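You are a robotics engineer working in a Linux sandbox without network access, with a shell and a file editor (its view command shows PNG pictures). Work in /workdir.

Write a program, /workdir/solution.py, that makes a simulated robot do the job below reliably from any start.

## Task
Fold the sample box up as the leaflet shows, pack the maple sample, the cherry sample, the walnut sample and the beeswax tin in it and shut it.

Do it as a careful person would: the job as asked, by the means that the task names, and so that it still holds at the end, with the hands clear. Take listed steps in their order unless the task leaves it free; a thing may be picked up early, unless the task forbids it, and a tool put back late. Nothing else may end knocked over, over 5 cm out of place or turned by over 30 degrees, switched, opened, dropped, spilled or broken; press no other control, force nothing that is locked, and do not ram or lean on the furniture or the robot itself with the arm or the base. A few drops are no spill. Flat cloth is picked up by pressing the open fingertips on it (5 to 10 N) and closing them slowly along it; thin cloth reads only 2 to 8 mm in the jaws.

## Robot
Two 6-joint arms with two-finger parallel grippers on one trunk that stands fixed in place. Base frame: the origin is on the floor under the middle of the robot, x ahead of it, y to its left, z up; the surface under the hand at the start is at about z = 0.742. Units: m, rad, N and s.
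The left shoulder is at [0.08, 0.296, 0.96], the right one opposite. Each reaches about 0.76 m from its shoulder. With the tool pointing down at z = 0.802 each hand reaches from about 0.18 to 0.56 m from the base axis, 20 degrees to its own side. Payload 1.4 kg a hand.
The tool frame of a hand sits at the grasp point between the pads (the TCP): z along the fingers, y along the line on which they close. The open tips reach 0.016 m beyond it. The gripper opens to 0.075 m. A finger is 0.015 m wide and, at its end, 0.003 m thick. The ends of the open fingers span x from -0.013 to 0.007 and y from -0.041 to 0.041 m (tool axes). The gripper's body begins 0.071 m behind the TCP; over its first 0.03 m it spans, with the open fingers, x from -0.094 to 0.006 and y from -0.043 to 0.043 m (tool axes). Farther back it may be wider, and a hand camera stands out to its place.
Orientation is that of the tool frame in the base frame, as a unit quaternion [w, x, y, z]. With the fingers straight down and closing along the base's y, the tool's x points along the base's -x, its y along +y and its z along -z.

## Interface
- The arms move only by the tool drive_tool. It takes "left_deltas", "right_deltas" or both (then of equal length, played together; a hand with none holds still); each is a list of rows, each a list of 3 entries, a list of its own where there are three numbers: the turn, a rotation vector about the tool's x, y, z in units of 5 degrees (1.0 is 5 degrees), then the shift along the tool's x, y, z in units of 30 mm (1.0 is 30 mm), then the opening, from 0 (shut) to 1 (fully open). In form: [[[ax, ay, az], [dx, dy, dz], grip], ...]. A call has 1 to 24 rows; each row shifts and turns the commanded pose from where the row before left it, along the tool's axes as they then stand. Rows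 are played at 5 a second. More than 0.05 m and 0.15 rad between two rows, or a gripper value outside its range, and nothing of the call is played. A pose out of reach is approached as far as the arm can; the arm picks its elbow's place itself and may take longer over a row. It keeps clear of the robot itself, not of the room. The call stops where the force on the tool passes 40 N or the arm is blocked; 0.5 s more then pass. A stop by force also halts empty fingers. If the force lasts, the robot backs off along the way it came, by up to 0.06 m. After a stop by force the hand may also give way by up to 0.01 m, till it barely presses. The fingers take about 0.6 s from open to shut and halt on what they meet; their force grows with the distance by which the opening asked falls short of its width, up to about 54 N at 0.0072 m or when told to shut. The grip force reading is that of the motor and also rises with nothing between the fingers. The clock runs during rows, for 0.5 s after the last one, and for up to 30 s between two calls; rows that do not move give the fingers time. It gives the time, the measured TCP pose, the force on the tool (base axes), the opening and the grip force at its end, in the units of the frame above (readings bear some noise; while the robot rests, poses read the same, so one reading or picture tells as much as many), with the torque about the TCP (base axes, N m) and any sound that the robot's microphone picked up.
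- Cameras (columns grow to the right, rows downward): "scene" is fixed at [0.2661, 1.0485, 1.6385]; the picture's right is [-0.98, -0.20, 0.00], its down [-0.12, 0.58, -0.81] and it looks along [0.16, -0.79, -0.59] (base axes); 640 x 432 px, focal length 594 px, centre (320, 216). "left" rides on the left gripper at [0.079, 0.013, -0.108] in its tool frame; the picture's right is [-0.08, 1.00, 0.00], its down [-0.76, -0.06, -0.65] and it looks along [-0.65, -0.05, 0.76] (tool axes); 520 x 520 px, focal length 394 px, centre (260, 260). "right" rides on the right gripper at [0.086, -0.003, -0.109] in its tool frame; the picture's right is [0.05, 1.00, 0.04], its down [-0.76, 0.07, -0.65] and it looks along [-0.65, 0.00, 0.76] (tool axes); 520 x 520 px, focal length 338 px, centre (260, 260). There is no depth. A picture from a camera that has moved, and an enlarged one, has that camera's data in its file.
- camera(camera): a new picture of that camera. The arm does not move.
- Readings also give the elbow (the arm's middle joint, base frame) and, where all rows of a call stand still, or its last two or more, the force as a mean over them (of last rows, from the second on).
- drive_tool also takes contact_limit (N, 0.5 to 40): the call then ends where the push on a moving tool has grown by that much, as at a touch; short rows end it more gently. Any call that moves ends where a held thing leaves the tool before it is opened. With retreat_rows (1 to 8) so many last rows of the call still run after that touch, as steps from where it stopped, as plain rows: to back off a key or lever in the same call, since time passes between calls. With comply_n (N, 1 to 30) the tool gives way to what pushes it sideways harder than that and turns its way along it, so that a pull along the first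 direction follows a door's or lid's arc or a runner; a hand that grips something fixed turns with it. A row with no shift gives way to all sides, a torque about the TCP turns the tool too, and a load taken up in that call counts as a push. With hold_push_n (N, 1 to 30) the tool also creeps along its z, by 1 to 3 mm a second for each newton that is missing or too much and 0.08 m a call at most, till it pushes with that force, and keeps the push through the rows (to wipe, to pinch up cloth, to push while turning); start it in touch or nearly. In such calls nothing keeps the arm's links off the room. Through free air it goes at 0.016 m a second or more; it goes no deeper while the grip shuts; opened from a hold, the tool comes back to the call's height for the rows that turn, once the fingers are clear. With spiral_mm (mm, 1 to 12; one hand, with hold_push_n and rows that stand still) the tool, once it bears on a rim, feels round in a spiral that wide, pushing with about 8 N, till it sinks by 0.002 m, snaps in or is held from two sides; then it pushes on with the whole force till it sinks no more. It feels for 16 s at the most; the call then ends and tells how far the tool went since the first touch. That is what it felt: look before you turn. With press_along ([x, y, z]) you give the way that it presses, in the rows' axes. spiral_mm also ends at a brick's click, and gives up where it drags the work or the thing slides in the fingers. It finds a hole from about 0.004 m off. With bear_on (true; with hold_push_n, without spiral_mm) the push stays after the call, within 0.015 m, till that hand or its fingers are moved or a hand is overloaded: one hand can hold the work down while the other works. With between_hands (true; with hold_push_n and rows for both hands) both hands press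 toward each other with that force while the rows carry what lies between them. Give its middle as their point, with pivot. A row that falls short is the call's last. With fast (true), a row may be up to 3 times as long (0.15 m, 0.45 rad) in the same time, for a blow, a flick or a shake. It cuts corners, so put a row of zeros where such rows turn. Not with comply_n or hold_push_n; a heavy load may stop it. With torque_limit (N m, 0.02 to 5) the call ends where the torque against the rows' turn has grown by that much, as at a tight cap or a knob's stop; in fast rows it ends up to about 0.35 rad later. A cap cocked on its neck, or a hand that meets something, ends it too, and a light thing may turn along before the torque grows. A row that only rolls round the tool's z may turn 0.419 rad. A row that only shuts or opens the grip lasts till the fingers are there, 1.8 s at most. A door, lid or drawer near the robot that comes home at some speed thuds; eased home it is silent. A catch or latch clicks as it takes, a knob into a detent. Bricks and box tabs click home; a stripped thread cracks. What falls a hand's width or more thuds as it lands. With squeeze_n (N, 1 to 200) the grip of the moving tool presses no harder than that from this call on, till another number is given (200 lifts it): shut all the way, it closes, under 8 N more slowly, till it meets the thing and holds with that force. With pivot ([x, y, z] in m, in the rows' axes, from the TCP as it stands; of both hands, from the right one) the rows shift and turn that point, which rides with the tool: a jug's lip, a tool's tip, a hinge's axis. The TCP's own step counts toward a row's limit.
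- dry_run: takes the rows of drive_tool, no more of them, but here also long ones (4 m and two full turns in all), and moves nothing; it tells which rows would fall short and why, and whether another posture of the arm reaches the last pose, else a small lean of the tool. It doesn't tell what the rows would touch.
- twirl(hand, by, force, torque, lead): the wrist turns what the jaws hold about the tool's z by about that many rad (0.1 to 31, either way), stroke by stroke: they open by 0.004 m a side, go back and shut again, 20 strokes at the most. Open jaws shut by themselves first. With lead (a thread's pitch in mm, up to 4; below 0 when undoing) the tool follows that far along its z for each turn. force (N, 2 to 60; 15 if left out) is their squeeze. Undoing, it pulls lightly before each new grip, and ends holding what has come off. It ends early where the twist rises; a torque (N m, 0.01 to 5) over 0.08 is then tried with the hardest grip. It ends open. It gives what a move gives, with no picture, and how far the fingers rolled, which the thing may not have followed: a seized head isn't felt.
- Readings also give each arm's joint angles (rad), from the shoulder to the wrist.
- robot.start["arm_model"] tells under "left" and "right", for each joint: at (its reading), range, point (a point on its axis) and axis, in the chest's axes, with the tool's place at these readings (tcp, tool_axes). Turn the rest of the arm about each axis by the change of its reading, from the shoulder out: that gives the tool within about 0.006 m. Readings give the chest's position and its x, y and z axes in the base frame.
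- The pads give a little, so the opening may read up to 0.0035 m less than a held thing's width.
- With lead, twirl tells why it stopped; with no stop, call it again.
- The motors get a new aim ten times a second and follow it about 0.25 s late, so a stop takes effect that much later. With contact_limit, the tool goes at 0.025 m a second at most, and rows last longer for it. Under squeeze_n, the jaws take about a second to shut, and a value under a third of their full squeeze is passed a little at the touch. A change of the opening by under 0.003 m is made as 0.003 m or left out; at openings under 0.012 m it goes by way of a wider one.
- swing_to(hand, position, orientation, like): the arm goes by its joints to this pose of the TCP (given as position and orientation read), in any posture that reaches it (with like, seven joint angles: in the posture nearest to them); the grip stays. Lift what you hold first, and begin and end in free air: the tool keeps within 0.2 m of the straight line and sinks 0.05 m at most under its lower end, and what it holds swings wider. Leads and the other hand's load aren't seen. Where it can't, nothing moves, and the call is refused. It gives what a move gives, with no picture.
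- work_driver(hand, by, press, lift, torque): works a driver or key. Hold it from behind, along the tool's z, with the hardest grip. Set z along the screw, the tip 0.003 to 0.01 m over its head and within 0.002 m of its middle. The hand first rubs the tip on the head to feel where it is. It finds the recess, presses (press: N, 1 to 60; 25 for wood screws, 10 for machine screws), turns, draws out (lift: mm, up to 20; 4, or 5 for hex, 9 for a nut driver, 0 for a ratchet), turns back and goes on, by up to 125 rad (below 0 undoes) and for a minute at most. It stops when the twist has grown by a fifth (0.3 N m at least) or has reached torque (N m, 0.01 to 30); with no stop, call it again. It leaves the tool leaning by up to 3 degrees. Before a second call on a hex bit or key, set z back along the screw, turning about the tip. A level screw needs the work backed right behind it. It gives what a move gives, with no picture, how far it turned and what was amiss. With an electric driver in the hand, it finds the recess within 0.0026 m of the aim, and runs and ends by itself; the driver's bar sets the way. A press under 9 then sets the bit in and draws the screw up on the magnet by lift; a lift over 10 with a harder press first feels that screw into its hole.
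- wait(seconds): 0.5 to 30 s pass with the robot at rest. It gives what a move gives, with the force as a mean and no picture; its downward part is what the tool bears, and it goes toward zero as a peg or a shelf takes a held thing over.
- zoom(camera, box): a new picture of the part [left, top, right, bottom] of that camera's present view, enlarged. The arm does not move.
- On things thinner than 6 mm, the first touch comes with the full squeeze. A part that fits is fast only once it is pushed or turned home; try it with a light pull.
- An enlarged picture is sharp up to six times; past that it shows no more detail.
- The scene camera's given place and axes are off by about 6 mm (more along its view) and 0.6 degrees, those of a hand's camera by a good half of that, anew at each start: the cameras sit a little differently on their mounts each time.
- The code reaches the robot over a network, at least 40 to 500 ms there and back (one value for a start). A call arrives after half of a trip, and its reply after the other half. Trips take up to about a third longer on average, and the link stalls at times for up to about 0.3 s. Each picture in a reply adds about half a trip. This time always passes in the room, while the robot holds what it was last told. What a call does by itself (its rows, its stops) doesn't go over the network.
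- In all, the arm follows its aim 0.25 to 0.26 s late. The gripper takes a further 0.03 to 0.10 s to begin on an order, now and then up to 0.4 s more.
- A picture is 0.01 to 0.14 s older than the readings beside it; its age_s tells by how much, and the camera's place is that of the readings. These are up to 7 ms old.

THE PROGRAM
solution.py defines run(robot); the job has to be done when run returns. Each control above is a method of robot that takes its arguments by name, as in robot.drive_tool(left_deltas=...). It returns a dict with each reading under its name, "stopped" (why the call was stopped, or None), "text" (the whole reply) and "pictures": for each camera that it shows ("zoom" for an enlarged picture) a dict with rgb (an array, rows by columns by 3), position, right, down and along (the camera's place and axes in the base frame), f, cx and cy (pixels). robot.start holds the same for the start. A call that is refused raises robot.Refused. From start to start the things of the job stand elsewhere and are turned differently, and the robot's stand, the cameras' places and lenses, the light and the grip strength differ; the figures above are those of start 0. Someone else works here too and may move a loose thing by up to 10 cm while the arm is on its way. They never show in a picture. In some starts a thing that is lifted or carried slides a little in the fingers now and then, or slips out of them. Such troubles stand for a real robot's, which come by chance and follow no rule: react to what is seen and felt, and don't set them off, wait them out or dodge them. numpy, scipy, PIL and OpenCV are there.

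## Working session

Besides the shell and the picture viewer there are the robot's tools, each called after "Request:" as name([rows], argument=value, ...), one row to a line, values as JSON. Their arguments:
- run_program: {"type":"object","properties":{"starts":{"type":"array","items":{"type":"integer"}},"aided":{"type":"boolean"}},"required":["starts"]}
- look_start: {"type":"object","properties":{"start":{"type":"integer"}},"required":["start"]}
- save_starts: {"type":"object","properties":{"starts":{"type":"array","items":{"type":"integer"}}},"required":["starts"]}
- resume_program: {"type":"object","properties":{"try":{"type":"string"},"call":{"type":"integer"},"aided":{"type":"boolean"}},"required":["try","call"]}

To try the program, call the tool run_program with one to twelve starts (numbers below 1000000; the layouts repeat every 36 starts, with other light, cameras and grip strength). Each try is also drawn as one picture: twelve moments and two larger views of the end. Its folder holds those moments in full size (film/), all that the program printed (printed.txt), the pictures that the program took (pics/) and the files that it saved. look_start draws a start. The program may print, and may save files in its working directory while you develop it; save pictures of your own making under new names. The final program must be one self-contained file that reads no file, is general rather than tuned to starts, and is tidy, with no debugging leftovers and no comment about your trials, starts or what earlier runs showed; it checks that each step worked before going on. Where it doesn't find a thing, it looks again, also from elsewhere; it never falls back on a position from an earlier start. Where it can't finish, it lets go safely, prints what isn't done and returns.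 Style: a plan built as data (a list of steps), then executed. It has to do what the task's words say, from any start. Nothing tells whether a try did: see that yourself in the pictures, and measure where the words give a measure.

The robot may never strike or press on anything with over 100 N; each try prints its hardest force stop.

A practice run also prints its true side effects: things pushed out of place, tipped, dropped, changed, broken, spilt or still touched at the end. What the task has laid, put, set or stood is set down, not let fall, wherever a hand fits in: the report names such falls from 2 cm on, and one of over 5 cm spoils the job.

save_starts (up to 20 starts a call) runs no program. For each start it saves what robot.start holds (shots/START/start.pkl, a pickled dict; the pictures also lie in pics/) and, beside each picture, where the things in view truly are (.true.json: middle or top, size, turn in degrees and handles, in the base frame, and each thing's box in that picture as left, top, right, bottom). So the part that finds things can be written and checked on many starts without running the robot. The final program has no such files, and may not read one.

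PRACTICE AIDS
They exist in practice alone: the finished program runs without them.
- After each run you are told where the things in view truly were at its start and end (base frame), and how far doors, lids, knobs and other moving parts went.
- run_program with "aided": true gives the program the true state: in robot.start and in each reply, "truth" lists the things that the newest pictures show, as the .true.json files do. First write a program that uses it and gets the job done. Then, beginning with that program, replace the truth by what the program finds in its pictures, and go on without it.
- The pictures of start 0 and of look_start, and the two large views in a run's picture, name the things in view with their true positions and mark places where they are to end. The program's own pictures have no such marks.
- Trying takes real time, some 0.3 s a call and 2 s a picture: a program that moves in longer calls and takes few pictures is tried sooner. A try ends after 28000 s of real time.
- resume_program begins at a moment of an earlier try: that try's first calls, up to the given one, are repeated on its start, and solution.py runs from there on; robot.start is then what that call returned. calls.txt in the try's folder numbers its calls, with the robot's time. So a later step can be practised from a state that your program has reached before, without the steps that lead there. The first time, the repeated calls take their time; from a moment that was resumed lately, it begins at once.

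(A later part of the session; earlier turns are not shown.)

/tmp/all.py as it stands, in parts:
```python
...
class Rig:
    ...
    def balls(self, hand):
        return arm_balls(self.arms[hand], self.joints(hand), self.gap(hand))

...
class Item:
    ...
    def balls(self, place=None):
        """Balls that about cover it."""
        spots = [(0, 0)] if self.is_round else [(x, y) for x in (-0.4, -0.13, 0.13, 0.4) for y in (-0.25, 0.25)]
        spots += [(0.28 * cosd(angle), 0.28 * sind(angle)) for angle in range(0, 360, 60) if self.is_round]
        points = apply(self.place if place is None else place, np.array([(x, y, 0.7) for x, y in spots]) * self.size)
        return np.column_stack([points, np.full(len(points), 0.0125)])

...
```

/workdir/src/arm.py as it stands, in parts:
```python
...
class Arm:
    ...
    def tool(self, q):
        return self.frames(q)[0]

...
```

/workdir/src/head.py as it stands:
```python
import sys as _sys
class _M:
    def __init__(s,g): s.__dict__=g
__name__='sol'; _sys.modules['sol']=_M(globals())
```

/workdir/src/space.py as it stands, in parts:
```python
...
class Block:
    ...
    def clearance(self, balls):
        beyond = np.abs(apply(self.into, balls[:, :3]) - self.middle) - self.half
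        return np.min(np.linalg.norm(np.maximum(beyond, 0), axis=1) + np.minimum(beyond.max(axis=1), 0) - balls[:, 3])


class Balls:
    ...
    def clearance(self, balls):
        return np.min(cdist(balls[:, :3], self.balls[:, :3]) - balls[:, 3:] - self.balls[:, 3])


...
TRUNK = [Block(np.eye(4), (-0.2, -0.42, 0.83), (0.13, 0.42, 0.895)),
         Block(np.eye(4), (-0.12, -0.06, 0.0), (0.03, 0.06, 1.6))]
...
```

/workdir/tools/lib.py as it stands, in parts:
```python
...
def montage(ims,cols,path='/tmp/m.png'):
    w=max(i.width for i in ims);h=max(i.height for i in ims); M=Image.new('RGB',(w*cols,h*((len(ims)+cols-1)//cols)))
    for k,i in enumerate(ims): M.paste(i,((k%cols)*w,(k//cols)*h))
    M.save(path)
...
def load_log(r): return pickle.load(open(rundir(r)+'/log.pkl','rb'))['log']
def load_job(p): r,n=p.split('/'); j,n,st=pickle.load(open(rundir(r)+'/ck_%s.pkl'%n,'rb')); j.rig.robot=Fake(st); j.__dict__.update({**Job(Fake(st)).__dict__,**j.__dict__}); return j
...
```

```bash
cd /workdir && cat > outs <<'E'
#!/bin/bash
# outs REGEX [width] : grep over all starts of the last run
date; n=$(ls /workdir/runs | sort -V | tail -1 | cut -d_ -f1); for d in /workdir/runs/${n}_*; do echo "== $d"; grep -E "$1" $d/printed.txt | cut -c1-${2:-200}; done
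E
chmod +x outs; ./outs 'seen|took|put|stag|drag|items|CHECK|Error|Fail|Halt|File|\[[0-9]+\] '
```

```text
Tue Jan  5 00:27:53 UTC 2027
== /workdir/runs/073_start39
r [-0. -3.  1.] [ 0.2 -0.   0.2]; r [2. 5. 5.] [-0.5  0.3 -0.6]; r [-7.  4. -1.] [-0.3  0.7  0.4]; r [-2. -1. -3.] [-0.4  0.2 -0.3]; r [ 2. -0.  2.] [ 0.2 -0.2  0.2];   items ma [-8.  0.] ch [-7.  0.]
CHECKPOINT cal call 57 clock 132.6
    seen maple sample [0.3 0.1] 0.27 100.0
    took maple sample gap 40.1 [0.3 0.  4. ]
    put l aim [-62.1 640.    1. ] is [-61.5 638.7   2.5] F [0.2 1.  4.6] push [ 0.1  0.1 -1. ] g40.1
  staged maple sample [332. 432.]
    seen cherry sample [-1.2  0.3] 0.33 99.0
    took cherry sample gap 40.1 [-2.   0.   4.4]
    put l aim [-95.3 704.7   1.4] is [-93.9 704.6   6.5] F [ 2.1 -0.5  7. ] push [-1.9  0.2 -5.1] g39.8
  staged cherry sample [344. 504.]
    seen beeswax tin [ 2.8 -2.8] 0.23 49.0
    took beeswax tin gap 47.3 [-0.3  0.   5.8]
    put r aim [ 210.6 -121.4    5. ] is [ 211.7 -121.1    3.9] F [-0.8 -0.6  0.9] push [0.3 0.3 1.4] g47.3
  staged beeswax tin [ 320. -376.]
    seen walnut sample [-1.1  1.1] 0.08 98.0
    seen walnut sample [-0.   0.7] 0.04 98.0
    seen walnut sample [-0.1  0. ] 0.03 98.0
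    seen walnut sample [-0.3  0.2] 0.03 98.0
    seen walnut sample [-1.  -0.3] 0.04 98.0
  File "solution.py", line 2016, in run
  File "solution.py", line 2055, in main
  File "solution.py", line 1968, in clear_bench
  File "solution.py", line 1895, in take
    raise Failure(f"the {name} can't be picked up")
sol.Failure: the walnut sample can't be picked up
== /workdir/runs/073_start43
r [-3. -2. -1.] [0.5 0.1 0.2]; r [-1.  6.  1.] [-0.2  0.5  0.3]; r [-8.  1. -3.] [-0.4  0.7  0.1]; r [ 2. -6.  1.] [-0.3 -0.2 -0.1]; r [-4.  0. -2.] [-0.  -0.1  0.3];   items ma [-3. -4.] ch [-4. -4.]
CHECKPOINT cal call 57 clock 120.3
    seen beeswax tin [-4.  -2.6] 0.30 48.0
    took beeswax tin gap 47.9 [-0.6 -0.   4.4]
    put r aim [-306.1  585.5    1.4] is [-306.3  586.6    2.7] F [-0.6  0.   1.9] push [ 0.  -0.6 -0.6] g47.9
  staged beeswax tin [ 380. -432.]
    seen cherry sample [-0.3  0.3] 0.08 103.0
    seen walnut sample [-2.4  0. ] 0.28 96.0
    seen cherry sample [ 0.  -0.4] 0.08 103.0
    seen walnut sample [ 0.4 -0.4] 0.29 96.0
    seen cherry sample [-0.4  0.6] 0.10 103.0
    seen cherry sample [ 0.3 -0.3] 0.11 103.0
    seen cherry sample [-0.6 -0. ] 0.11 103.0
  File "solution.py", line 2016, in run
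  File "solution.py", line 2055, in main
  File "solution.py", line 1968, in clear_bench
  File "solution.py", line 1895, in take
    raise Failure(f"the {name} can't be picked up")
sol.Failure: the cherry sample can't be picked up
== /workdir/runs/073_start55
r [35. -5. -0.] [2.5 3.3 4.5]; r [ 0. -7. -3.] [-0.3  0.3 -0.5]; r [-4. -3.  1.] [ 0.3 -2.   0.4]; r [-4.  1. -1.] [-0.2 -0.3 -0.3]; r [-3.  5.  2.] [0.1 0.6 0.1];   items ma [-5.  3.] ch [-5.  1.] wa
CHECKPOINT cal call 60 clock 117.0
    seen cherry sample [-2.3  1.4] 0.18 91.0
   [64] stopped in row 5 (left hand): the force on the tool passed its limit at 40 N (the readings are from after the stop); the commanded pose is now the measured one
  File "solution.py", line 2016, in run
  File "solution.py", line 2055, in main
  File "solution.py", line 1968, in clear_bench
  File "solution.py", line 1884, in take
  File "solution.py", line 561, in move
    self.play({hand: path[1:] + [path[-1]] * rest for hand, path in paths.items()}, **options)
  File "solution.py", line 533, in play
    raise Halt("an arm was stopped on its way")
sol.Halt: an arm was stopped on its way
```

```bash
cd /workdir && cat > /tmp/c.py <<'E'
exec(open('/workdir/tools/lib.py').read())
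ims=[]
for s,sl in (('39',[-12,-2]),('43',[-2]),('55',[-1])):
    L=load_log('073_start'+s); P=[e for e in L if e['kind']=='pic']
    ims+=[Image.fromarray(P[k]['pic']['rgb']).resize((440,440)) for k in sl]
montage(ims,4)
for e in [e for e in L if e['kind']=='move'][-2:]:
    r=e['r']; print(e['n'],r['clock'],r['left_position'],e['sent']['left'][:3,3].round(3).tolist(),r['left_force'],r['left_wrist_torque'],r['left_joint angles'],r['left_finger_gap'])
print(P[-1]['truth']['cherry sample']); print(P[-1]['pic']['position'])
job=load_job('073_start55/cal'); job.rig.reply=r; b=job.rig.balls('left'); print([TRUNK[0].clearance(b[k:k+1]).round(3) for k in range(28,38)],job.rig.tool('left'))
E
python3 /tmp/c.py; grep choose runs/073_start55/printed.txt | tail -3 | cut -c1-200; tail -3 runs/073_start55/calls.txt | cut -c1-300
```

```text
62 128.3 [0.2945, 0.2585, 0.8114] [0.294, 0.258, 0.809] [0.2, 1.1, 1.0] [0.02, 0.04, 0.04] [0.333, 0.098, 0.0, 2.45, 0.578, 1.531, -1.545] 0.0751
64 130.5 [0.2807, 0.2307, 0.7634] [0.279, 0.23, 0.75] [-1.5, -0.2, 0.0] [-0.01, -0.04, -0.04] [0.463, 0.274, 0.0, 2.512, 0.346, 1.529, -1.412] 0.0591
{'name': 'cherry sample', 'centre': [0.289, 0.231, 0.74], 'size': [0.093, 0.037, 0.017], 'yaw': 69.0, 'tilt': 0, 'foot_top_z': [0.731, 0.748]}
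[0.33 0.34 0.92]
[np.float64(0.108), np.float64(0.102), np.float64(0.144), np.float64(0.153), np.float64(0.162), np.float64(0.172), np.float64(0.174), np.float64(0.071), np.float64(0.122), np.float64(0.172)] [[ 0.36  0.93 -0.01  0.28]
 [ 0.93 -0.36 -0.    0.23]
 [-0.   -0.01 -1.    0.76]
 [ 0.    0.    0.    1.  ]]
l [ -4. -11.   3.] [-4.5  2.8  3. ]; l [-16. -14.   1.] [-3.7  3.3  2.2]; l [ 16. -29.  10.] [-4.5 -1.5  2.4]; no l; no l; r [  3.   9. -10.] [-0.6  0.6  2.1]; r [17. 13. -6.] [-0.3 -0.9  2.4]; r [  3
l [-1.  0.  2.] [-0.2 -0.1 -0.4]; l [-9. -3.  1.] [0.5 0.4 0.1]; l [-5. -4.  3.] [ 0.1 -0.1 -0.1]; l [-0.  6. -7.] [0.5 0.9 0.7]; l [2. 1. 2.] [-0.  -0.2  0.1];    choose right cost 0 room 1.00 z [   
   choose left cost 35 room 1.00 z [   0.    0. -100.] q [ 19.   6. 140.  33.  88. -88.] min q3 118
62 128.3 s drive_tool
63 128.5 s camera
64 130.5 s drive_tool
```

View /tmp/m.png

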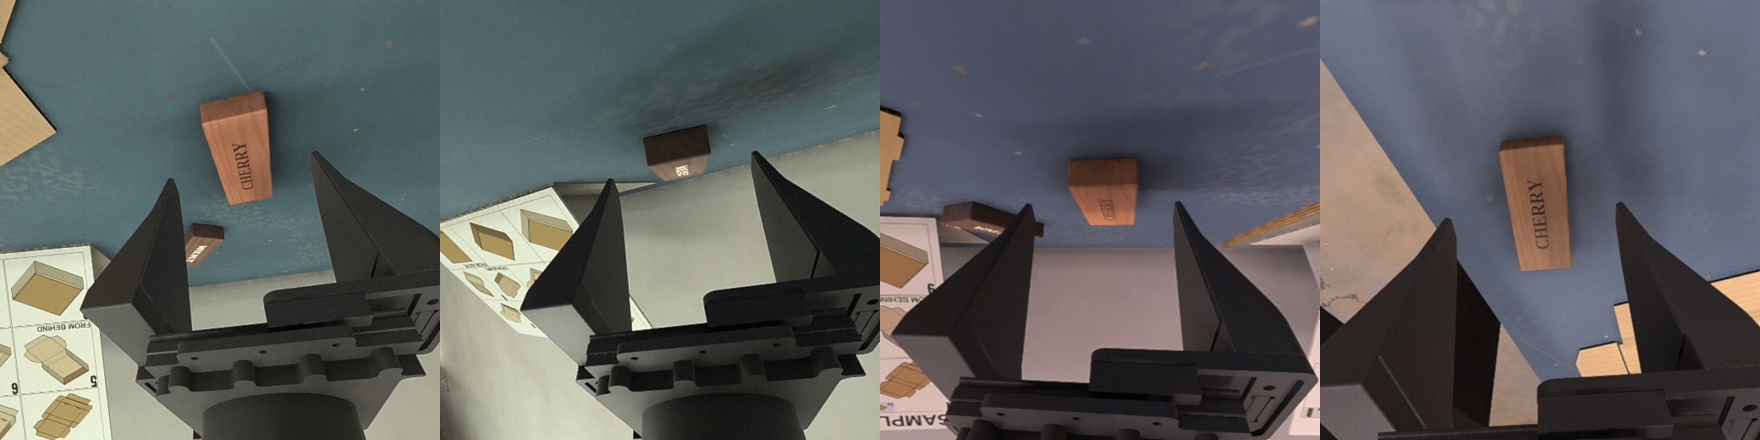

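```bash
cd /workdir && wc -l src/*.py && cat src/head.py src/kin.py src/arm.py
```

```text
    75 src/arm.py
   213 src/carton.py
    75 src/dev.py
    60 src/dev0.py
   325 src/fold.py
     4 src/head.py
   155 src/items.py
   175 src/job.py
    88 src/job0.py
   140 src/kin.py
   164 src/pack.py
   248 src/rig.py
   205 src/see.py
   110 src/space.py
   158 src/survey.py
  2195 total
import sys as _sys
class _M:
    def __init__(s,g): s.__dict__=g
__name__='sol'; _sys.modules['sol']=_M(globals())
import copy
import itertools

import numpy as np
import cv2
from scipy.optimize import least_squares
from scipy.spatial.distance import cdist
from scipy.spatial.transform import Rotation

# ---------------------------------------------------------------- geometry

HANDS = ("left", "right")
JOINTS = [0, 1, 3, 4, 5, 6]
EX, EY, EZ = np.eye(3)


def other_hand(hand):
    return HANDS[hand == "left"]


def vec(*values):
    return np.array(values, float)


def unit(v):
    v = np.asarray(v, float)
    return v / np.linalg.norm(v)


def sind(degrees):
    return np.sin(np.radians(degrees))


def cosd(degrees):
    return np.cos(np.radians(degrees))


def rot(rotvec):
    return cv2.Rodrigues(np.asarray(rotvec, float))[0]


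def rotvec_of(matrix):
    return Rotation.from_matrix(matrix).as_rotvec()


def turn(axis, degrees):
    return rot(unit(axis) * np.radians(degrees))


def pose(rotation=None, position=(0, 0, 0)):
    T = np.eye(4)
    if rotation is not None:
        T[:3, :3] = rotation
    T[:3, 3] = position
    return T


def inverse(T):
    return pose(T[:3, :3].T, -T[:3, :3].T @ T[:3, 3])


def apply(T, points):
    return np.asarray(points, float) @ T[:3, :3].T + T[:3, 3]


def about(point, rotation):
    """The motion that turns space about a point."""
    return pose(rotation, point - rotation @ point)


def blend(A, B, share):
    step = rotvec_of(A[:3, :3].T @ B[:3, :3])
    return pose(A[:3, :3] @ rot(step * share), A[:3, 3] + (B[:3, 3] - A[:3, 3]) * share)


def difference(A, B):
    """Shift and turn, in the outer frame, that lead from pose A to pose B."""
    return np.concatenate([B[:3, 3] - A[:3, 3], rotvec_of(B[:3, :3] @ A[:3, :3].T)])


def read_pose(reply, hand):
    w, x, y, z = reply[hand + "_orientation"]
    return pose(Rotation.from_quat([x, y, z, w]).as_matrix(), reply[hand + "_position"])


def read_joints(reply, hand):
    return np.array(reply[hand + "_joint angles"], float)[JOINTS]


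class Chain:
    """Kinematics of one arm, as its motors see it."""

    def __init__(self, start, hand):
        model = start["arm_model"][hand]
        chest = pose(np.array(start["chest axes"], float).T, start["chest position"])
        self.rest = np.array(model["at"])[JOINTS]
        self.low, self.high = np.array(model["range"])[JOINTS].T
        self.points = apply(chest, np.array(model["point"])[JOINTS])
        self.axes = np.array([unit(chest[:3, :3] @ model["axis"][j]) for j in JOINTS])
        axes = Rotation.from_matrix(chest[:3, :3] @ np.array(model["tool_axes"]).T).as_matrix()
        self.tool = pose(axes, apply(chest, model["tcp"]))

    def links(self, q):
        """How each link has moved from the posture of the model."""
        T, out = np.eye(4), []
        for point, axis, angle in zip(self.points, self.axes, q - self.rest):
            T = T @ about(point, rot(axis * angle))
            out.append(T)
        return out

    def frames(self, q):
        """The tool's pose, and a point and the direction of each joint's axis."""
        links = self.links(q)
        points = np.array([apply(T, p) for T, p in zip(links, self.points)])
        axes = np.array([T[:3, :3] @ a for T, a in zip(links, self.axes)])
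        return links[-1] @ self.tool, points, axes

    def forward(self, q):
        return self.links(q)[-1] @ self.tool

    def jacobian(self, q):
        T, points, axes = self.frames(q)
        return T, np.vstack([np.cross(axes, T[:3, 3] - points).T, axes.T])

    def solve(self, goal, seed, margin=0.0):
        """Joint angles near seed that reach the pose, and what is left over (m)."""
        q = np.array(seed, float)
        weight = vec(1, 1, 1, 0.2, 0.2, 0.2)
        for _ in range(60):
            T, J = self.jacobian(q)
            miss = difference(T, goal) * weight
            if np.linalg.norm(miss) < 2e-5:
                break
            J = J * weight[:, None]
            step = np.linalg.solve(J.T @ J + 1e-5 * np.eye(6), J.T @ miss)
            step *= min(1.0, 0.4 / np.abs(step).max())
            before, q = q, np.clip(q + step, self.low + margin, self.high - margin)
            if np.abs(q - before).max() < 1e-5:
                break
        return q, np.linalg.norm(miss)


# ---------------------------------------------------------------- arms

# Kinds of error between an arm's readings and its true place: slots and usual size.
OFFSET, GAIN, SAG, PLAY, FOOT, MOUNT, LENGTH = (slice(6 * k, 6 * k + 6) for k in range(7))
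ERROR_SPREAD = np.concatenate([
    np.radians([1.0, 1.0, 1.0, 2.5, 2.5, 2.5]),
    [0.006] * 6,
    np.radians([0.01, 0.08, 0.08, 0.3, 0.3, 0.01]),
    np.radians([0.05, 0.01, 0.01, 0.08, 0.08, 0.08]),
    [0.005] * 3, np.radians([1.0, 1.2, 0.3]),
    [0.003] * 3, np.radians([0.4] * 3),
    [0.003] * 6])
ERROR_USUAL = np.zeros(len(ERROR_SPREAD))
ERROR_USUAL[SAG] = np.radians([0, 0.05, 0.05, 0.25, 0.25, 0])
ERROR_USUAL[PLAY] = np.radians([0.13, 0, 0, 0.12, 0.12, 0.05])
LINK_WEIGHTS = vec(0, 14, 10, 4.5, 4, 7)
CARRIES = np.triu(np.ones((6, 6)))
STIFFNESS = vec(80, 80, 80, 10, 10, 10)
FRICTION = vec(0.4, 0.6, 0.6, 0.06, 0.06, 0.06)
DEAD_BAND = 0.004


class Arm:
    """One arm: where its tool truly is for given motor angles, and the reverse."""

    def __init__(self, start, hand):
        self.hand = hand
        self.side = 1 if hand == "left" else -1
        self.chain = Chain(start, hand)
        self.errors = ERROR_USUAL.copy()
        self.mount = inverse(read_pose(start, hand)) @ camera_pose(start["pictures"][hand])
        self.sent = read_pose(start, hand)
        self.aim = self.chain.solve(self.sent, read_joints(start, hand))[0]
        self.grip = min(1.0, start[hand + "_finger_gap"] / 0.0745)
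        self.load, self.drift = np.zeros(6), np.zeros(6)
        self.held = np.zeros((0, 4))

    def frames(self, q, errors=None, swing=0.0):
        """True pose of the tool, true joint points and axes."""
        e = self.errors if errors is None else errors
        T, points, axes = self.chain.frames(q)
        middles = (points + np.vstack([points[1:], apply(T, (-0.04, 0, -0.05))])) / 2
        lever = CARRIES @ (middles * LINK_WEIGHTS[:, None]) - points * (CARRIES @ LINK_WEIGHTS)[:, None]
        load = lever[:, 0] * axes[:, 1] - lever[:, 1] * axes[:, 0]
        lean = np.tanh(load / 0.05)
        lean[0] = -swing
        bent = q + e[OFFSET] + e[GAIN] * (q - vec(0.5, 0.6, 1.4, 1, 1.5, 0)) + e[SAG] * load + e[PLAY] * lean
        T, points, axes = self.chain.frames(bent)
        T[:3, 3] += e[LENGTH] @ np.diff(np.vstack([points, T[:3, 3]]), axis=0)
        foot = about(points[0], rot(e[FOOT][3:]))
        foot[:3, 3] += e[FOOT][:3]
        return foot @ T, apply(foot, points), axes @ foot[:3, :3].T

    def tool(self, q):
        return self.frames(q)[0]

    def beyond(self, q, load):
        """The motor angles to ask for so that the soft joints stay at q while the tool exerts a load."""
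        return q + self.chain.jacobian(q)[1].T @ load / STIFFNESS

    def camera_on_tool(self, errors=None):
        e = (self.errors if errors is None else errors)[MOUNT]
        return self.mount @ pose(rot(e[3:]), e[:3])

    def solve(self, goal, seed, margin=0.02):
        """Motor angles that bring the tool truly to the pose, and what is left over (m)."""
        q, miss = np.array(seed, float), 0.0
        for _ in range(4):
            before = q
            q, miss = self.chain.solve(goal @ inverse(self.tool(q)) @ self.chain.forward(q), q, margin)
            if np.abs(q - before).max() < 4e-3:
                break
        return q, miss
```

```bash
cd /workdir && cat src/rig.py src/space.py
```

```text
# ---------------------------------------------------------------- the robot

class Failure(Exception):
    """A step can't be done."""


class Halt(Failure):
    """The robot has ended a move early."""


def tool_axes(along, x_hint):
    """Orientation with the fingers along a direction and the camera's side toward another."""
    z = unit(along)
    x = unit(np.asarray(x_hint, float) - z * (z @ x_hint))
    return np.column_stack([x, np.cross(z, x), z])


class Goal:
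    """A true pose of a tool, with the force that it exerts there at one of its points and the jaws' gap."""

    def __init__(self, place, force=(0, 0, 0), point=(0, 0, 0), opening=None, rows=1):
        self.pose, self.opening, self.rows = place, opening, rows
        self.load = np.concatenate([force, np.cross(place[:3, :3] @ point, force)])


class Rig:
    """Moves the arms to true poses and takes pictures from true places."""

    clicks = 0

    def __init__(self, robot):
        self.robot = robot
        self.reply = robot.start
        self.arms = {hand: Arm(robot.start, hand) for hand in HANDS}
        self.scene = View(robot.start["pictures"]["scene"], "scene")
        self.tints = dict.fromkeys(("scene", *HANDS), USUAL_TINT)

    def joints(self, hand):
        """The motor angles, sharpened by the finer reading of the tool's position."""
        q = read_joints(self.reply, hand)
        T, J = self.arms[hand].chain.jacobian(q)
        return q + np.linalg.pinv(J[:3], 0.05) @ (self.reply[hand + "_position"] - T[:3, 3])

    def tool(self, hand):
        arm = self.arms[hand]
        return arm.frames(self.joints(hand), swing=arm.drift[0])[0]

    def aim(self, hand):
        return self.arms[hand].tool(self.arms[hand].aim)

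    def gap(self, hand):
        return self.reply[hand + "_finger_gap"]

    def balls(self, hand):
        return arm_balls(self.arms[hand], self.joints(hand), self.gap(hand))

    def push(self, hand, point):
        """The force that a point of the tool exerts, from how far the joints trail their command."""
        arm, q = self.arms[hand], self.joints(hand)
        T, points, axes = arm.chain.frames(q)
        torques = STIFFNESS * (arm.chain.solve(arm.sent, q)[0] - q - arm.drift * DEAD_BAND)
        levers = np.cross(axes, apply(T, point) - points)
        return np.linalg.lstsq(levers / FRICTION[:, None], torques / FRICTION, rcond=None)[0]

    def cut_short(self, hand):
        """Whether the motors' effort shows that the robot has dropped the command that was sent."""
        arm, q = self.arms[hand], self.joints(hand)
        T, J = arm.chain.jacobian(q)
        if np.linalg.norm(arm.sent[:3, 3] - T[:3, 3]) < (0.012 if arm.load.any() else 0.035):
            return False
        felt = -J.T @ np.concatenate([self.reply[hand + "_force"], self.reply[hand + "_wrist_torque"]])
        missing = STIFFNESS * (arm.chain.solve(arm.sent, q)[0] - q) - felt
        weights = np.linalg.inv(J.T * np.repeat((1.5, 0.05), 3) ** 2 @ J + np.diag(FRICTION ** 2))
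        return missing @ weights @ missing > felt @ weights @ felt + 40

    def play(self, paths, **options):
        """Plays lists of (motor angles, load, opening), aiming beyond them by what the joints give under the load."""
        rows = {hand: [] for hand in paths}
        for k in range(max(map(len, paths.values()))):
            ahead, parts = {}, 1
            for hand, path in paths.items():
                arm = self.arms[hand]
                q, arm.load, arm.grip = path[min(k, len(path) - 1)]
                arm.drift, arm.aim = np.clip(arm.drift + (q - arm.aim) / 0.006, -1, 1), q
                ahead[hand] = arm.chain.forward(arm.beyond(q, arm.load) + arm.drift * DEAD_BAND)
                shift, angle = np.linalg.norm(difference(arm.sent, ahead[hand]).reshape(2, 3), axis=1)
                parts = max(parts, 1 + int(shift / 0.0499), 1 + int(angle / 0.1499))
            for hand, T in ahead.items():
                arm = self.arms[hand]
                for left in range(parts, 0, -1):
                    step = inverse(arm.sent) @ blend(arm.sent, T, 1 / left)
                    arm.sent = T if left == 1 else arm.sent @ step
                    rows[hand].append(([np.round(rotvec_of(step[:3, :3]) / np.radians(5), 6).tolist(),
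                                        np.round(step[:3, 3] / 0.03, 6).tolist(), float(arm.grip)], arm.sent))
        for first in range(0, len(rows[hand]), 24):
            for hand in rows:
                options[hand + "_deltas"], sent = map(list, zip(*rows[hand][first:first + 24]))
                self.arms[hand].sent = sent[-1]
            self.reply = self.robot.drive_tool(**options)
            self.clicks += self.reply["text"].count("click")
            dropped = self.reply["stopped"] or any(map(self.cut_short, HANDS))
            if dropped or "out of reach" in self.reply["text"]:
                for hand, arm in self.arms.items():
                    if dropped or hand + " hand out of reach" in self.reply["text"]:
                        arm.aim, arm.load = self.joints(hand), np.zeros(6)
                        arm.sent = arm.chain.forward(arm.aim)
                raise Halt("an arm was stopped on its way")

    def move(self, goals, speed=0.15, rest=0, **options):
        """Takes tools along straight lines through lists of goals, in step with each other."""
        goals = {hand: way if isinstance(way, list) else [way] for hand, way in goals.items()}
        paths = {hand: [(self.arms[hand].aim, self.arms[hand].load, self.arms[hand].grip)] for hand in goals}
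        now = {hand: self.aim(hand) for hand in goals}
        for k in range(max(map(len, goals.values()))):
            ahead = {hand: way[k] for hand, way in goals.items() if k < len(way) and way[k] is not None}
            count = 1
            for hand, goal in ahead.items():
                step = difference(now[hand], goal.pose)
                count = max(count, goal.rows, int(np.ceil(max(
                    np.linalg.norm(step[:3]) / min(0.04, speed / 5), np.linalg.norm(step[3:]) / min(0.11, speed * 2),
                    np.linalg.norm(goal.load[:3] - paths[hand][-1][1][:3]) / 3))))
            for hand, path in paths.items():
                q, load, grip = path[-1]
                for share in np.arange(1, count + 1) / count:
                    if hand not in ahead:
                        path.append(path[-1])
                        continue
                    goal = ahead[hand]
                    q, miss = self.arms[hand].solve(blend(now[hand], goal.pose, share), q)
                    if miss > 0.004:
                        raise Failure(f"the {hand} hand can't reach its way")
                    opening = grip if goal.opening is None else grip + (np.clip(goal.opening / 0.075, 0, 1) - grip) * share
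                    path.append((q, load + (goal.load - load) * share, opening))
            now.update({hand: goal.pose for hand, goal in ahead.items()})
        self.play({hand: path[1:] + [path[-1]] * rest for hand, path in paths.items()}, **options)

    def swing(self, postures):
        """Takes arms through lists of motor angles."""
        paths = {}
        for hand, stops in postures.items():
            arm, path = self.arms[hand], []
            stops = [arm.aim] + list(stops)
            fine = [a + (b - a) * share for a, b in zip(stops[:-1], stops[1:])
                    for share in np.linspace(0, 1, 2 + int(np.abs(b - a).max() / 0.012))[1:]]
            T, q, previous = arm.sent, arm.aim, arm.aim
            for ahead in fine:
                step = difference(T, arm.chain.forward(ahead))
                if np.linalg.norm(step[:3]) > 0.046 or np.linalg.norm(step[3:]) > 0.14 or np.abs(ahead - q).max() > 0.17:
                    path.append(previous)
                    T, q = arm.chain.forward(previous), previous
                previous = ahead
            paths[hand] = [(q, np.zeros(6), arm.grip) for q in path + [stops[-1]] * 3]
        self.play(paths)

    def look(self, hand):
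        arm = self.arms[hand]
        picture = self.robot.camera(camera=hand)["pictures"][hand]
        view = View(picture, hand, self.tool(hand) @ arm.camera_on_tool(), self.tints[hand])
        view.joints, view.swing, view.gap = self.joints(hand), arm.drift[0], self.gap(hand)
        view.hide_solids(gripper_solids(view.gap), 6, arm.camera_on_tool())
        view.hide(self.balls(other_hand(hand)))
        return view

    def look_scene(self, points):
        """An enlarged picture of the part of the scene that holds these points."""
        pixels = self.scene.pixels(points)
        low = np.clip(pixels.min(axis=0) - 8, 0, self.scene.size - 60)
        high = np.clip(pixels.max(axis=0) + 8, low + 60, self.scene.size)
        reply = self.robot.zoom(camera="scene", box=[int(v) for v in (*low, *high)])
        view = View(reply["pictures"]["zoom"], "scene", self.scene.place, self.tints["scene"])
        view.hide(np.vstack([self.balls(hand) for hand in HANDS]))
        return view


FINGER_MARK = vec(0.0048, 0, 0.0165) + 0.003 * vec(-0.84, 0, -0.54)
JOINT_SCATTER = np.radians([0.06, 0.04, 0.04, 0.07, 0.1, 0.12])


class Survey:
    """Sightings of the flat blank and the fingertips, and the arms' and cameras' errors that explain them."""

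    def __init__(self, rig, blank):
        self.rig = rig
        self.blanks = [blank]
        self.sightings = []
        self.fingertips = {}
        self.scene_error = np.zeros(6)

    def add(self, view, found):
        seen, covariance = found
        covariance = covariance + np.diag(vec(2, 2, 2, 8, 8, 4) * 1e-4) ** 2
        if view.camera in HANDS:
            _, points, axes = self.rig.arms[view.camera].frames(view.joints)
            R = self.blanks[-1][:3, :3]
            J = np.vstack([(np.cross(axes, self.blanks[-1][:3, 3] - points) @ R).T, (axes @ R).T]) * JOINT_SCATTER
            covariance = covariance + J @ J.T
        self.sightings.append((view.without_picture(), len(self.blanks) - 1, seen, np.linalg.inv(np.linalg.cholesky(covariance))))

    def place_of(self, view, errors=None):
        """Where a picture was truly taken from."""
        if view.camera == "scene":
            return nudged(view.given, self.scene_error if errors is None else errors)
        arm = self.rig.arms[view.camera]
        return arm.frames(view.joints, errors, view.swing)[0] @ arm.camera_on_tool(errors)

    def misses(self, camera, errors, blanks):
        if camera == "scene":
            out = [errors / vec(0.006, 0.006, 0.012, 0.01, 0.01, 0.01)]
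        else:
            arm = self.rig.arms[camera]
            out = [(errors - ERROR_USUAL) / ERROR_SPREAD]
            if camera in self.fingertips:
                view, travel, tips = self.fingertips[camera]
                marks = view.pixels(FINGER_MARK + np.outer([-0.5, 0.5], EY) * travel, arm.camera_on_tool(errors))
                thickness = (tips[3] - tips[2]) / 2
                out.append((marks - [tips[0] + thickness, tips[1] - thickness]).ravel() / 0.4)
        for view, stage, seen, weights in self.sightings:
            if view.camera == camera:
                out.append(weights @ difference(np.eye(4), inverse(blanks[stage]) @ self.place_of(view, errors) @ seen))
        return np.concatenate(out)

    def solve(self):
        """Gauss-Newton over the blank's place and the errors of both arms and the scene camera."""
        def moved(step):
            return [nudged(blank, vec(u, v, step[0], 0, 0, angle))
                    for blank, (u, v, angle) in zip(self.blanks, step[1:ends[0]].reshape(-1, 3))]
        errors = {"scene": self.scene_error, **{hand: arm.errors for hand, arm in self.rig.arms.items()}}
        ends = np.cumsum([1 + 3 * len(self.blanks)] + [len(e) for e in errors.values()])
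        for _ in range(3):
            rows, values = [], []
            for (camera, e), first, last in zip(errors.items(), ends, ends[1:]):
                value = self.misses(camera, e, self.blanks)
                J = np.zeros((len(value), ends[-1]))
                J[:, :ends[0]] = np.array([self.misses(camera, e, moved(d)) - value for d in 1e-6 * np.eye(ends[0])]).T
                J[:, first:last] = np.array([self.misses(camera, e + d, self.blanks) - value
                                             for d in 1e-6 * np.eye(len(e))]).T
                trust = (1 + (value / 4) ** 2) ** -0.5
                rows.append(J * 1e6 * trust[:, None])
                values.append(value * trust)
            step = -np.linalg.lstsq(np.vstack(rows), np.concatenate(values), rcond=None)[0]
            self.blanks = moved(step)
            for e, first, last in zip(errors.values(), ends, ends[1:]):
                e += step[first:last]
            if np.abs(step).max() < 2e-3:
                break
        self.rig.scene.place = nudged(self.rig.scene.given, self.scene_error)


# ---------------------------------------------------------------- free space

def hand_balls(gap, camera):
    """Balls (x, y, z, radius in the tool frame) that cover a hand and its camera."""
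    half = gap / 2
    finger = [(-0.001, 0.0015, 0.012, 0.005), (-0.004, 0.002, 0.002, 0.009), (-0.008, 0.004, -0.014, 0.014),
              (-0.019, 0.004, -0.017, 0.012), (-0.008, 0.008, -0.034, 0.015), (-0.034, 0.008, -0.038, 0.016),
              (-0.008, 0.013, -0.062, 0.019), (-0.033, 0.013, -0.060, 0.018), (-0.058, 0.013, -0.063, 0.018),
              (-0.082, 0.013, -0.070, 0.018)]
    balls = [(x, side * (half + y), z, r) for x, y, z, r in finger for side in (1, -1)]
    balls += [(x, y, -0.085, 0.026) for x in (-0.013, -0.044, -0.075) for y in (-0.026, 0.026)]
    balls += [(-0.044, 0, -0.115, 0.036), (-0.044, 0, -0.15, 0.036), (-0.044, 0, -0.185, 0.04), (-0.085, 0, -0.11, 0.02)]
    rod = vec(-0.02, 0, -0.125)
    balls += [(*(rod + (camera - rod) * share), 0.011) for share in (0.2, 0.4, 0.6, 0.8)]
    return np.array(balls + [(*(camera + vec(0.008, 0, -0.01)), 0.021)])


def arm_balls(arm, q, gap):
    """Balls (base frame) that cover an arm from the shoulder to the fingertips."""
    T, points, axes = arm.frames(q)
    hand = np.vstack([hand_balls(gap, arm.mount[:3, 3]), arm.held])
    hand[:, :3] = apply(T, hand[:, :3])
    forearm = points[2] + rot(-axes[2] * 1.33) @ unit(points[3] - points[2]) * 0.06
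    links = [(*(a + (b - a) * share), radius) for a, b, count, radius in
             ((points[1], points[2], 6, 0.046), (forearm, points[3], 7, 0.041), (points[3], points[4], 3, 0.042))
             for share in np.linspace(0, 1, count)]
    return np.vstack([hand, links[1:]])


class Block:
    """An obstacle: a cuboid given by its pose and its extent in that frame."""

    def __init__(self, place, low, high):
        self.into = inverse(place)
        self.middle, self.half = (vec(*high) + low) / 2, (vec(*high) - low) / 2

    def clearance(self, balls):
        beyond = np.abs(apply(self.into, balls[:, :3]) - self.middle) - self.half
        return np.min(np.linalg.norm(np.maximum(beyond, 0), axis=1) + np.minimum(beyond.max(axis=1), 0) - balls[:, 3])


class Balls:
    """An obstacle made of balls."""

    def __init__(self, balls):
        self.balls = balls

    def clearance(self, balls):
        return np.min(cdist(balls[:, :3], self.balls[:, :3]) - balls[:, 3:] - self.balls[:, 3])


def floor(level):
    """The obstacle that fills everything ahead of the robot up to a level."""
    return Block(np.eye(4), (0.1, -2, 0), (2, 2, level))


TRUNK = [Block(np.eye(4), (-0.2, -0.42, 0.83), (0.13, 0.42, 0.895)),
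         Block(np.eye(4), (-0.12, -0.06, 0.0), (0.03, 0.06, 1.6))]


def find_way(arm, goal, gap, obstacles, wish=0.025):
    """Motor angles to pass through from the arm's aim to a goal, clear of the obstacles; None if there's no way."""
    def room(q):
        balls = arm_balls(arm, q, gap)
        return min(obstacle.clearance(balls) for obstacle in obstacles)

    start = arm.aim
    ends = [(q, min(wish, room(q) - 0.002)) for q in (start, goal)]

    def free(q):
        return room(q) > min([wish] + [least + 0.04 * np.abs(q - end).max() for end, least in ends])

    def straight(a, b):
        shares = np.linspace(0, 1, 2 + int(np.abs(b - a) @ vec(1, 1, 1, 0.6, 0.5, 0.35) / 0.05))[1:]
        return all(free(a + (b - a) * share) for share in random.permutation(shares))

    random = np.random.default_rng(0)
    if straight(start, goal):
        return [goal]
    trees = [[(start, None)], [(goal, None)]]
    for attempt in range(1500):
        tree, other = trees[attempt % 2], trees[1 - attempt % 2]
        spread = min(1.0, 0.2 + attempt / 150) * vec(0.5, 0.6, 0.6, 0.7, 0.6, 0.7)
        aim = start + (goal - start) * random.uniform() + random.normal(size=6) * spread - vec(0, 0.2, 0, 0, 0, 0)
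        near = min(tree, key=lambda node: np.abs(node[0] - aim).sum())
        q = near[0] + (aim - near[0]) * random.choice([0.25, 0.5, 1.0])
        q = np.clip(q, arm.chain.low + SAFE_FROM_LOW, arm.chain.high - SAFE_FROM_HIGH)
        if not straight(near[0], q):
            continue
        tree.append((q, near))
        for link in (other[0], min(other, key=lambda node: np.abs(node[0] - q).sum())):
            if straight(q, link[0]):
                halves = []
                for node in (tree[-1], link)[::1 - 2 * (attempt % 2)]:
                    halves.append([])
                    while node:
                        halves[-1].append(node[0])
                        node = node[1]
                stops, way = halves[0][::-1] + halves[1], []
                while len(stops) > 1:
                    stops = stops[next(k for k in range(len(stops) - 1, 0, -1) if k == 1 or straight(stops[0], stops[k])):]
                    way.append(stops[0])
                return way
    return None


SAFE_FROM_LOW = vec(0.1, 0.3, 0.35, 0.1, 0.3, 0.05)
SAFE_FROM_HIGH = vec(0.1, 0.1, 0.3, 0.06, 0.3, 0.05)
```

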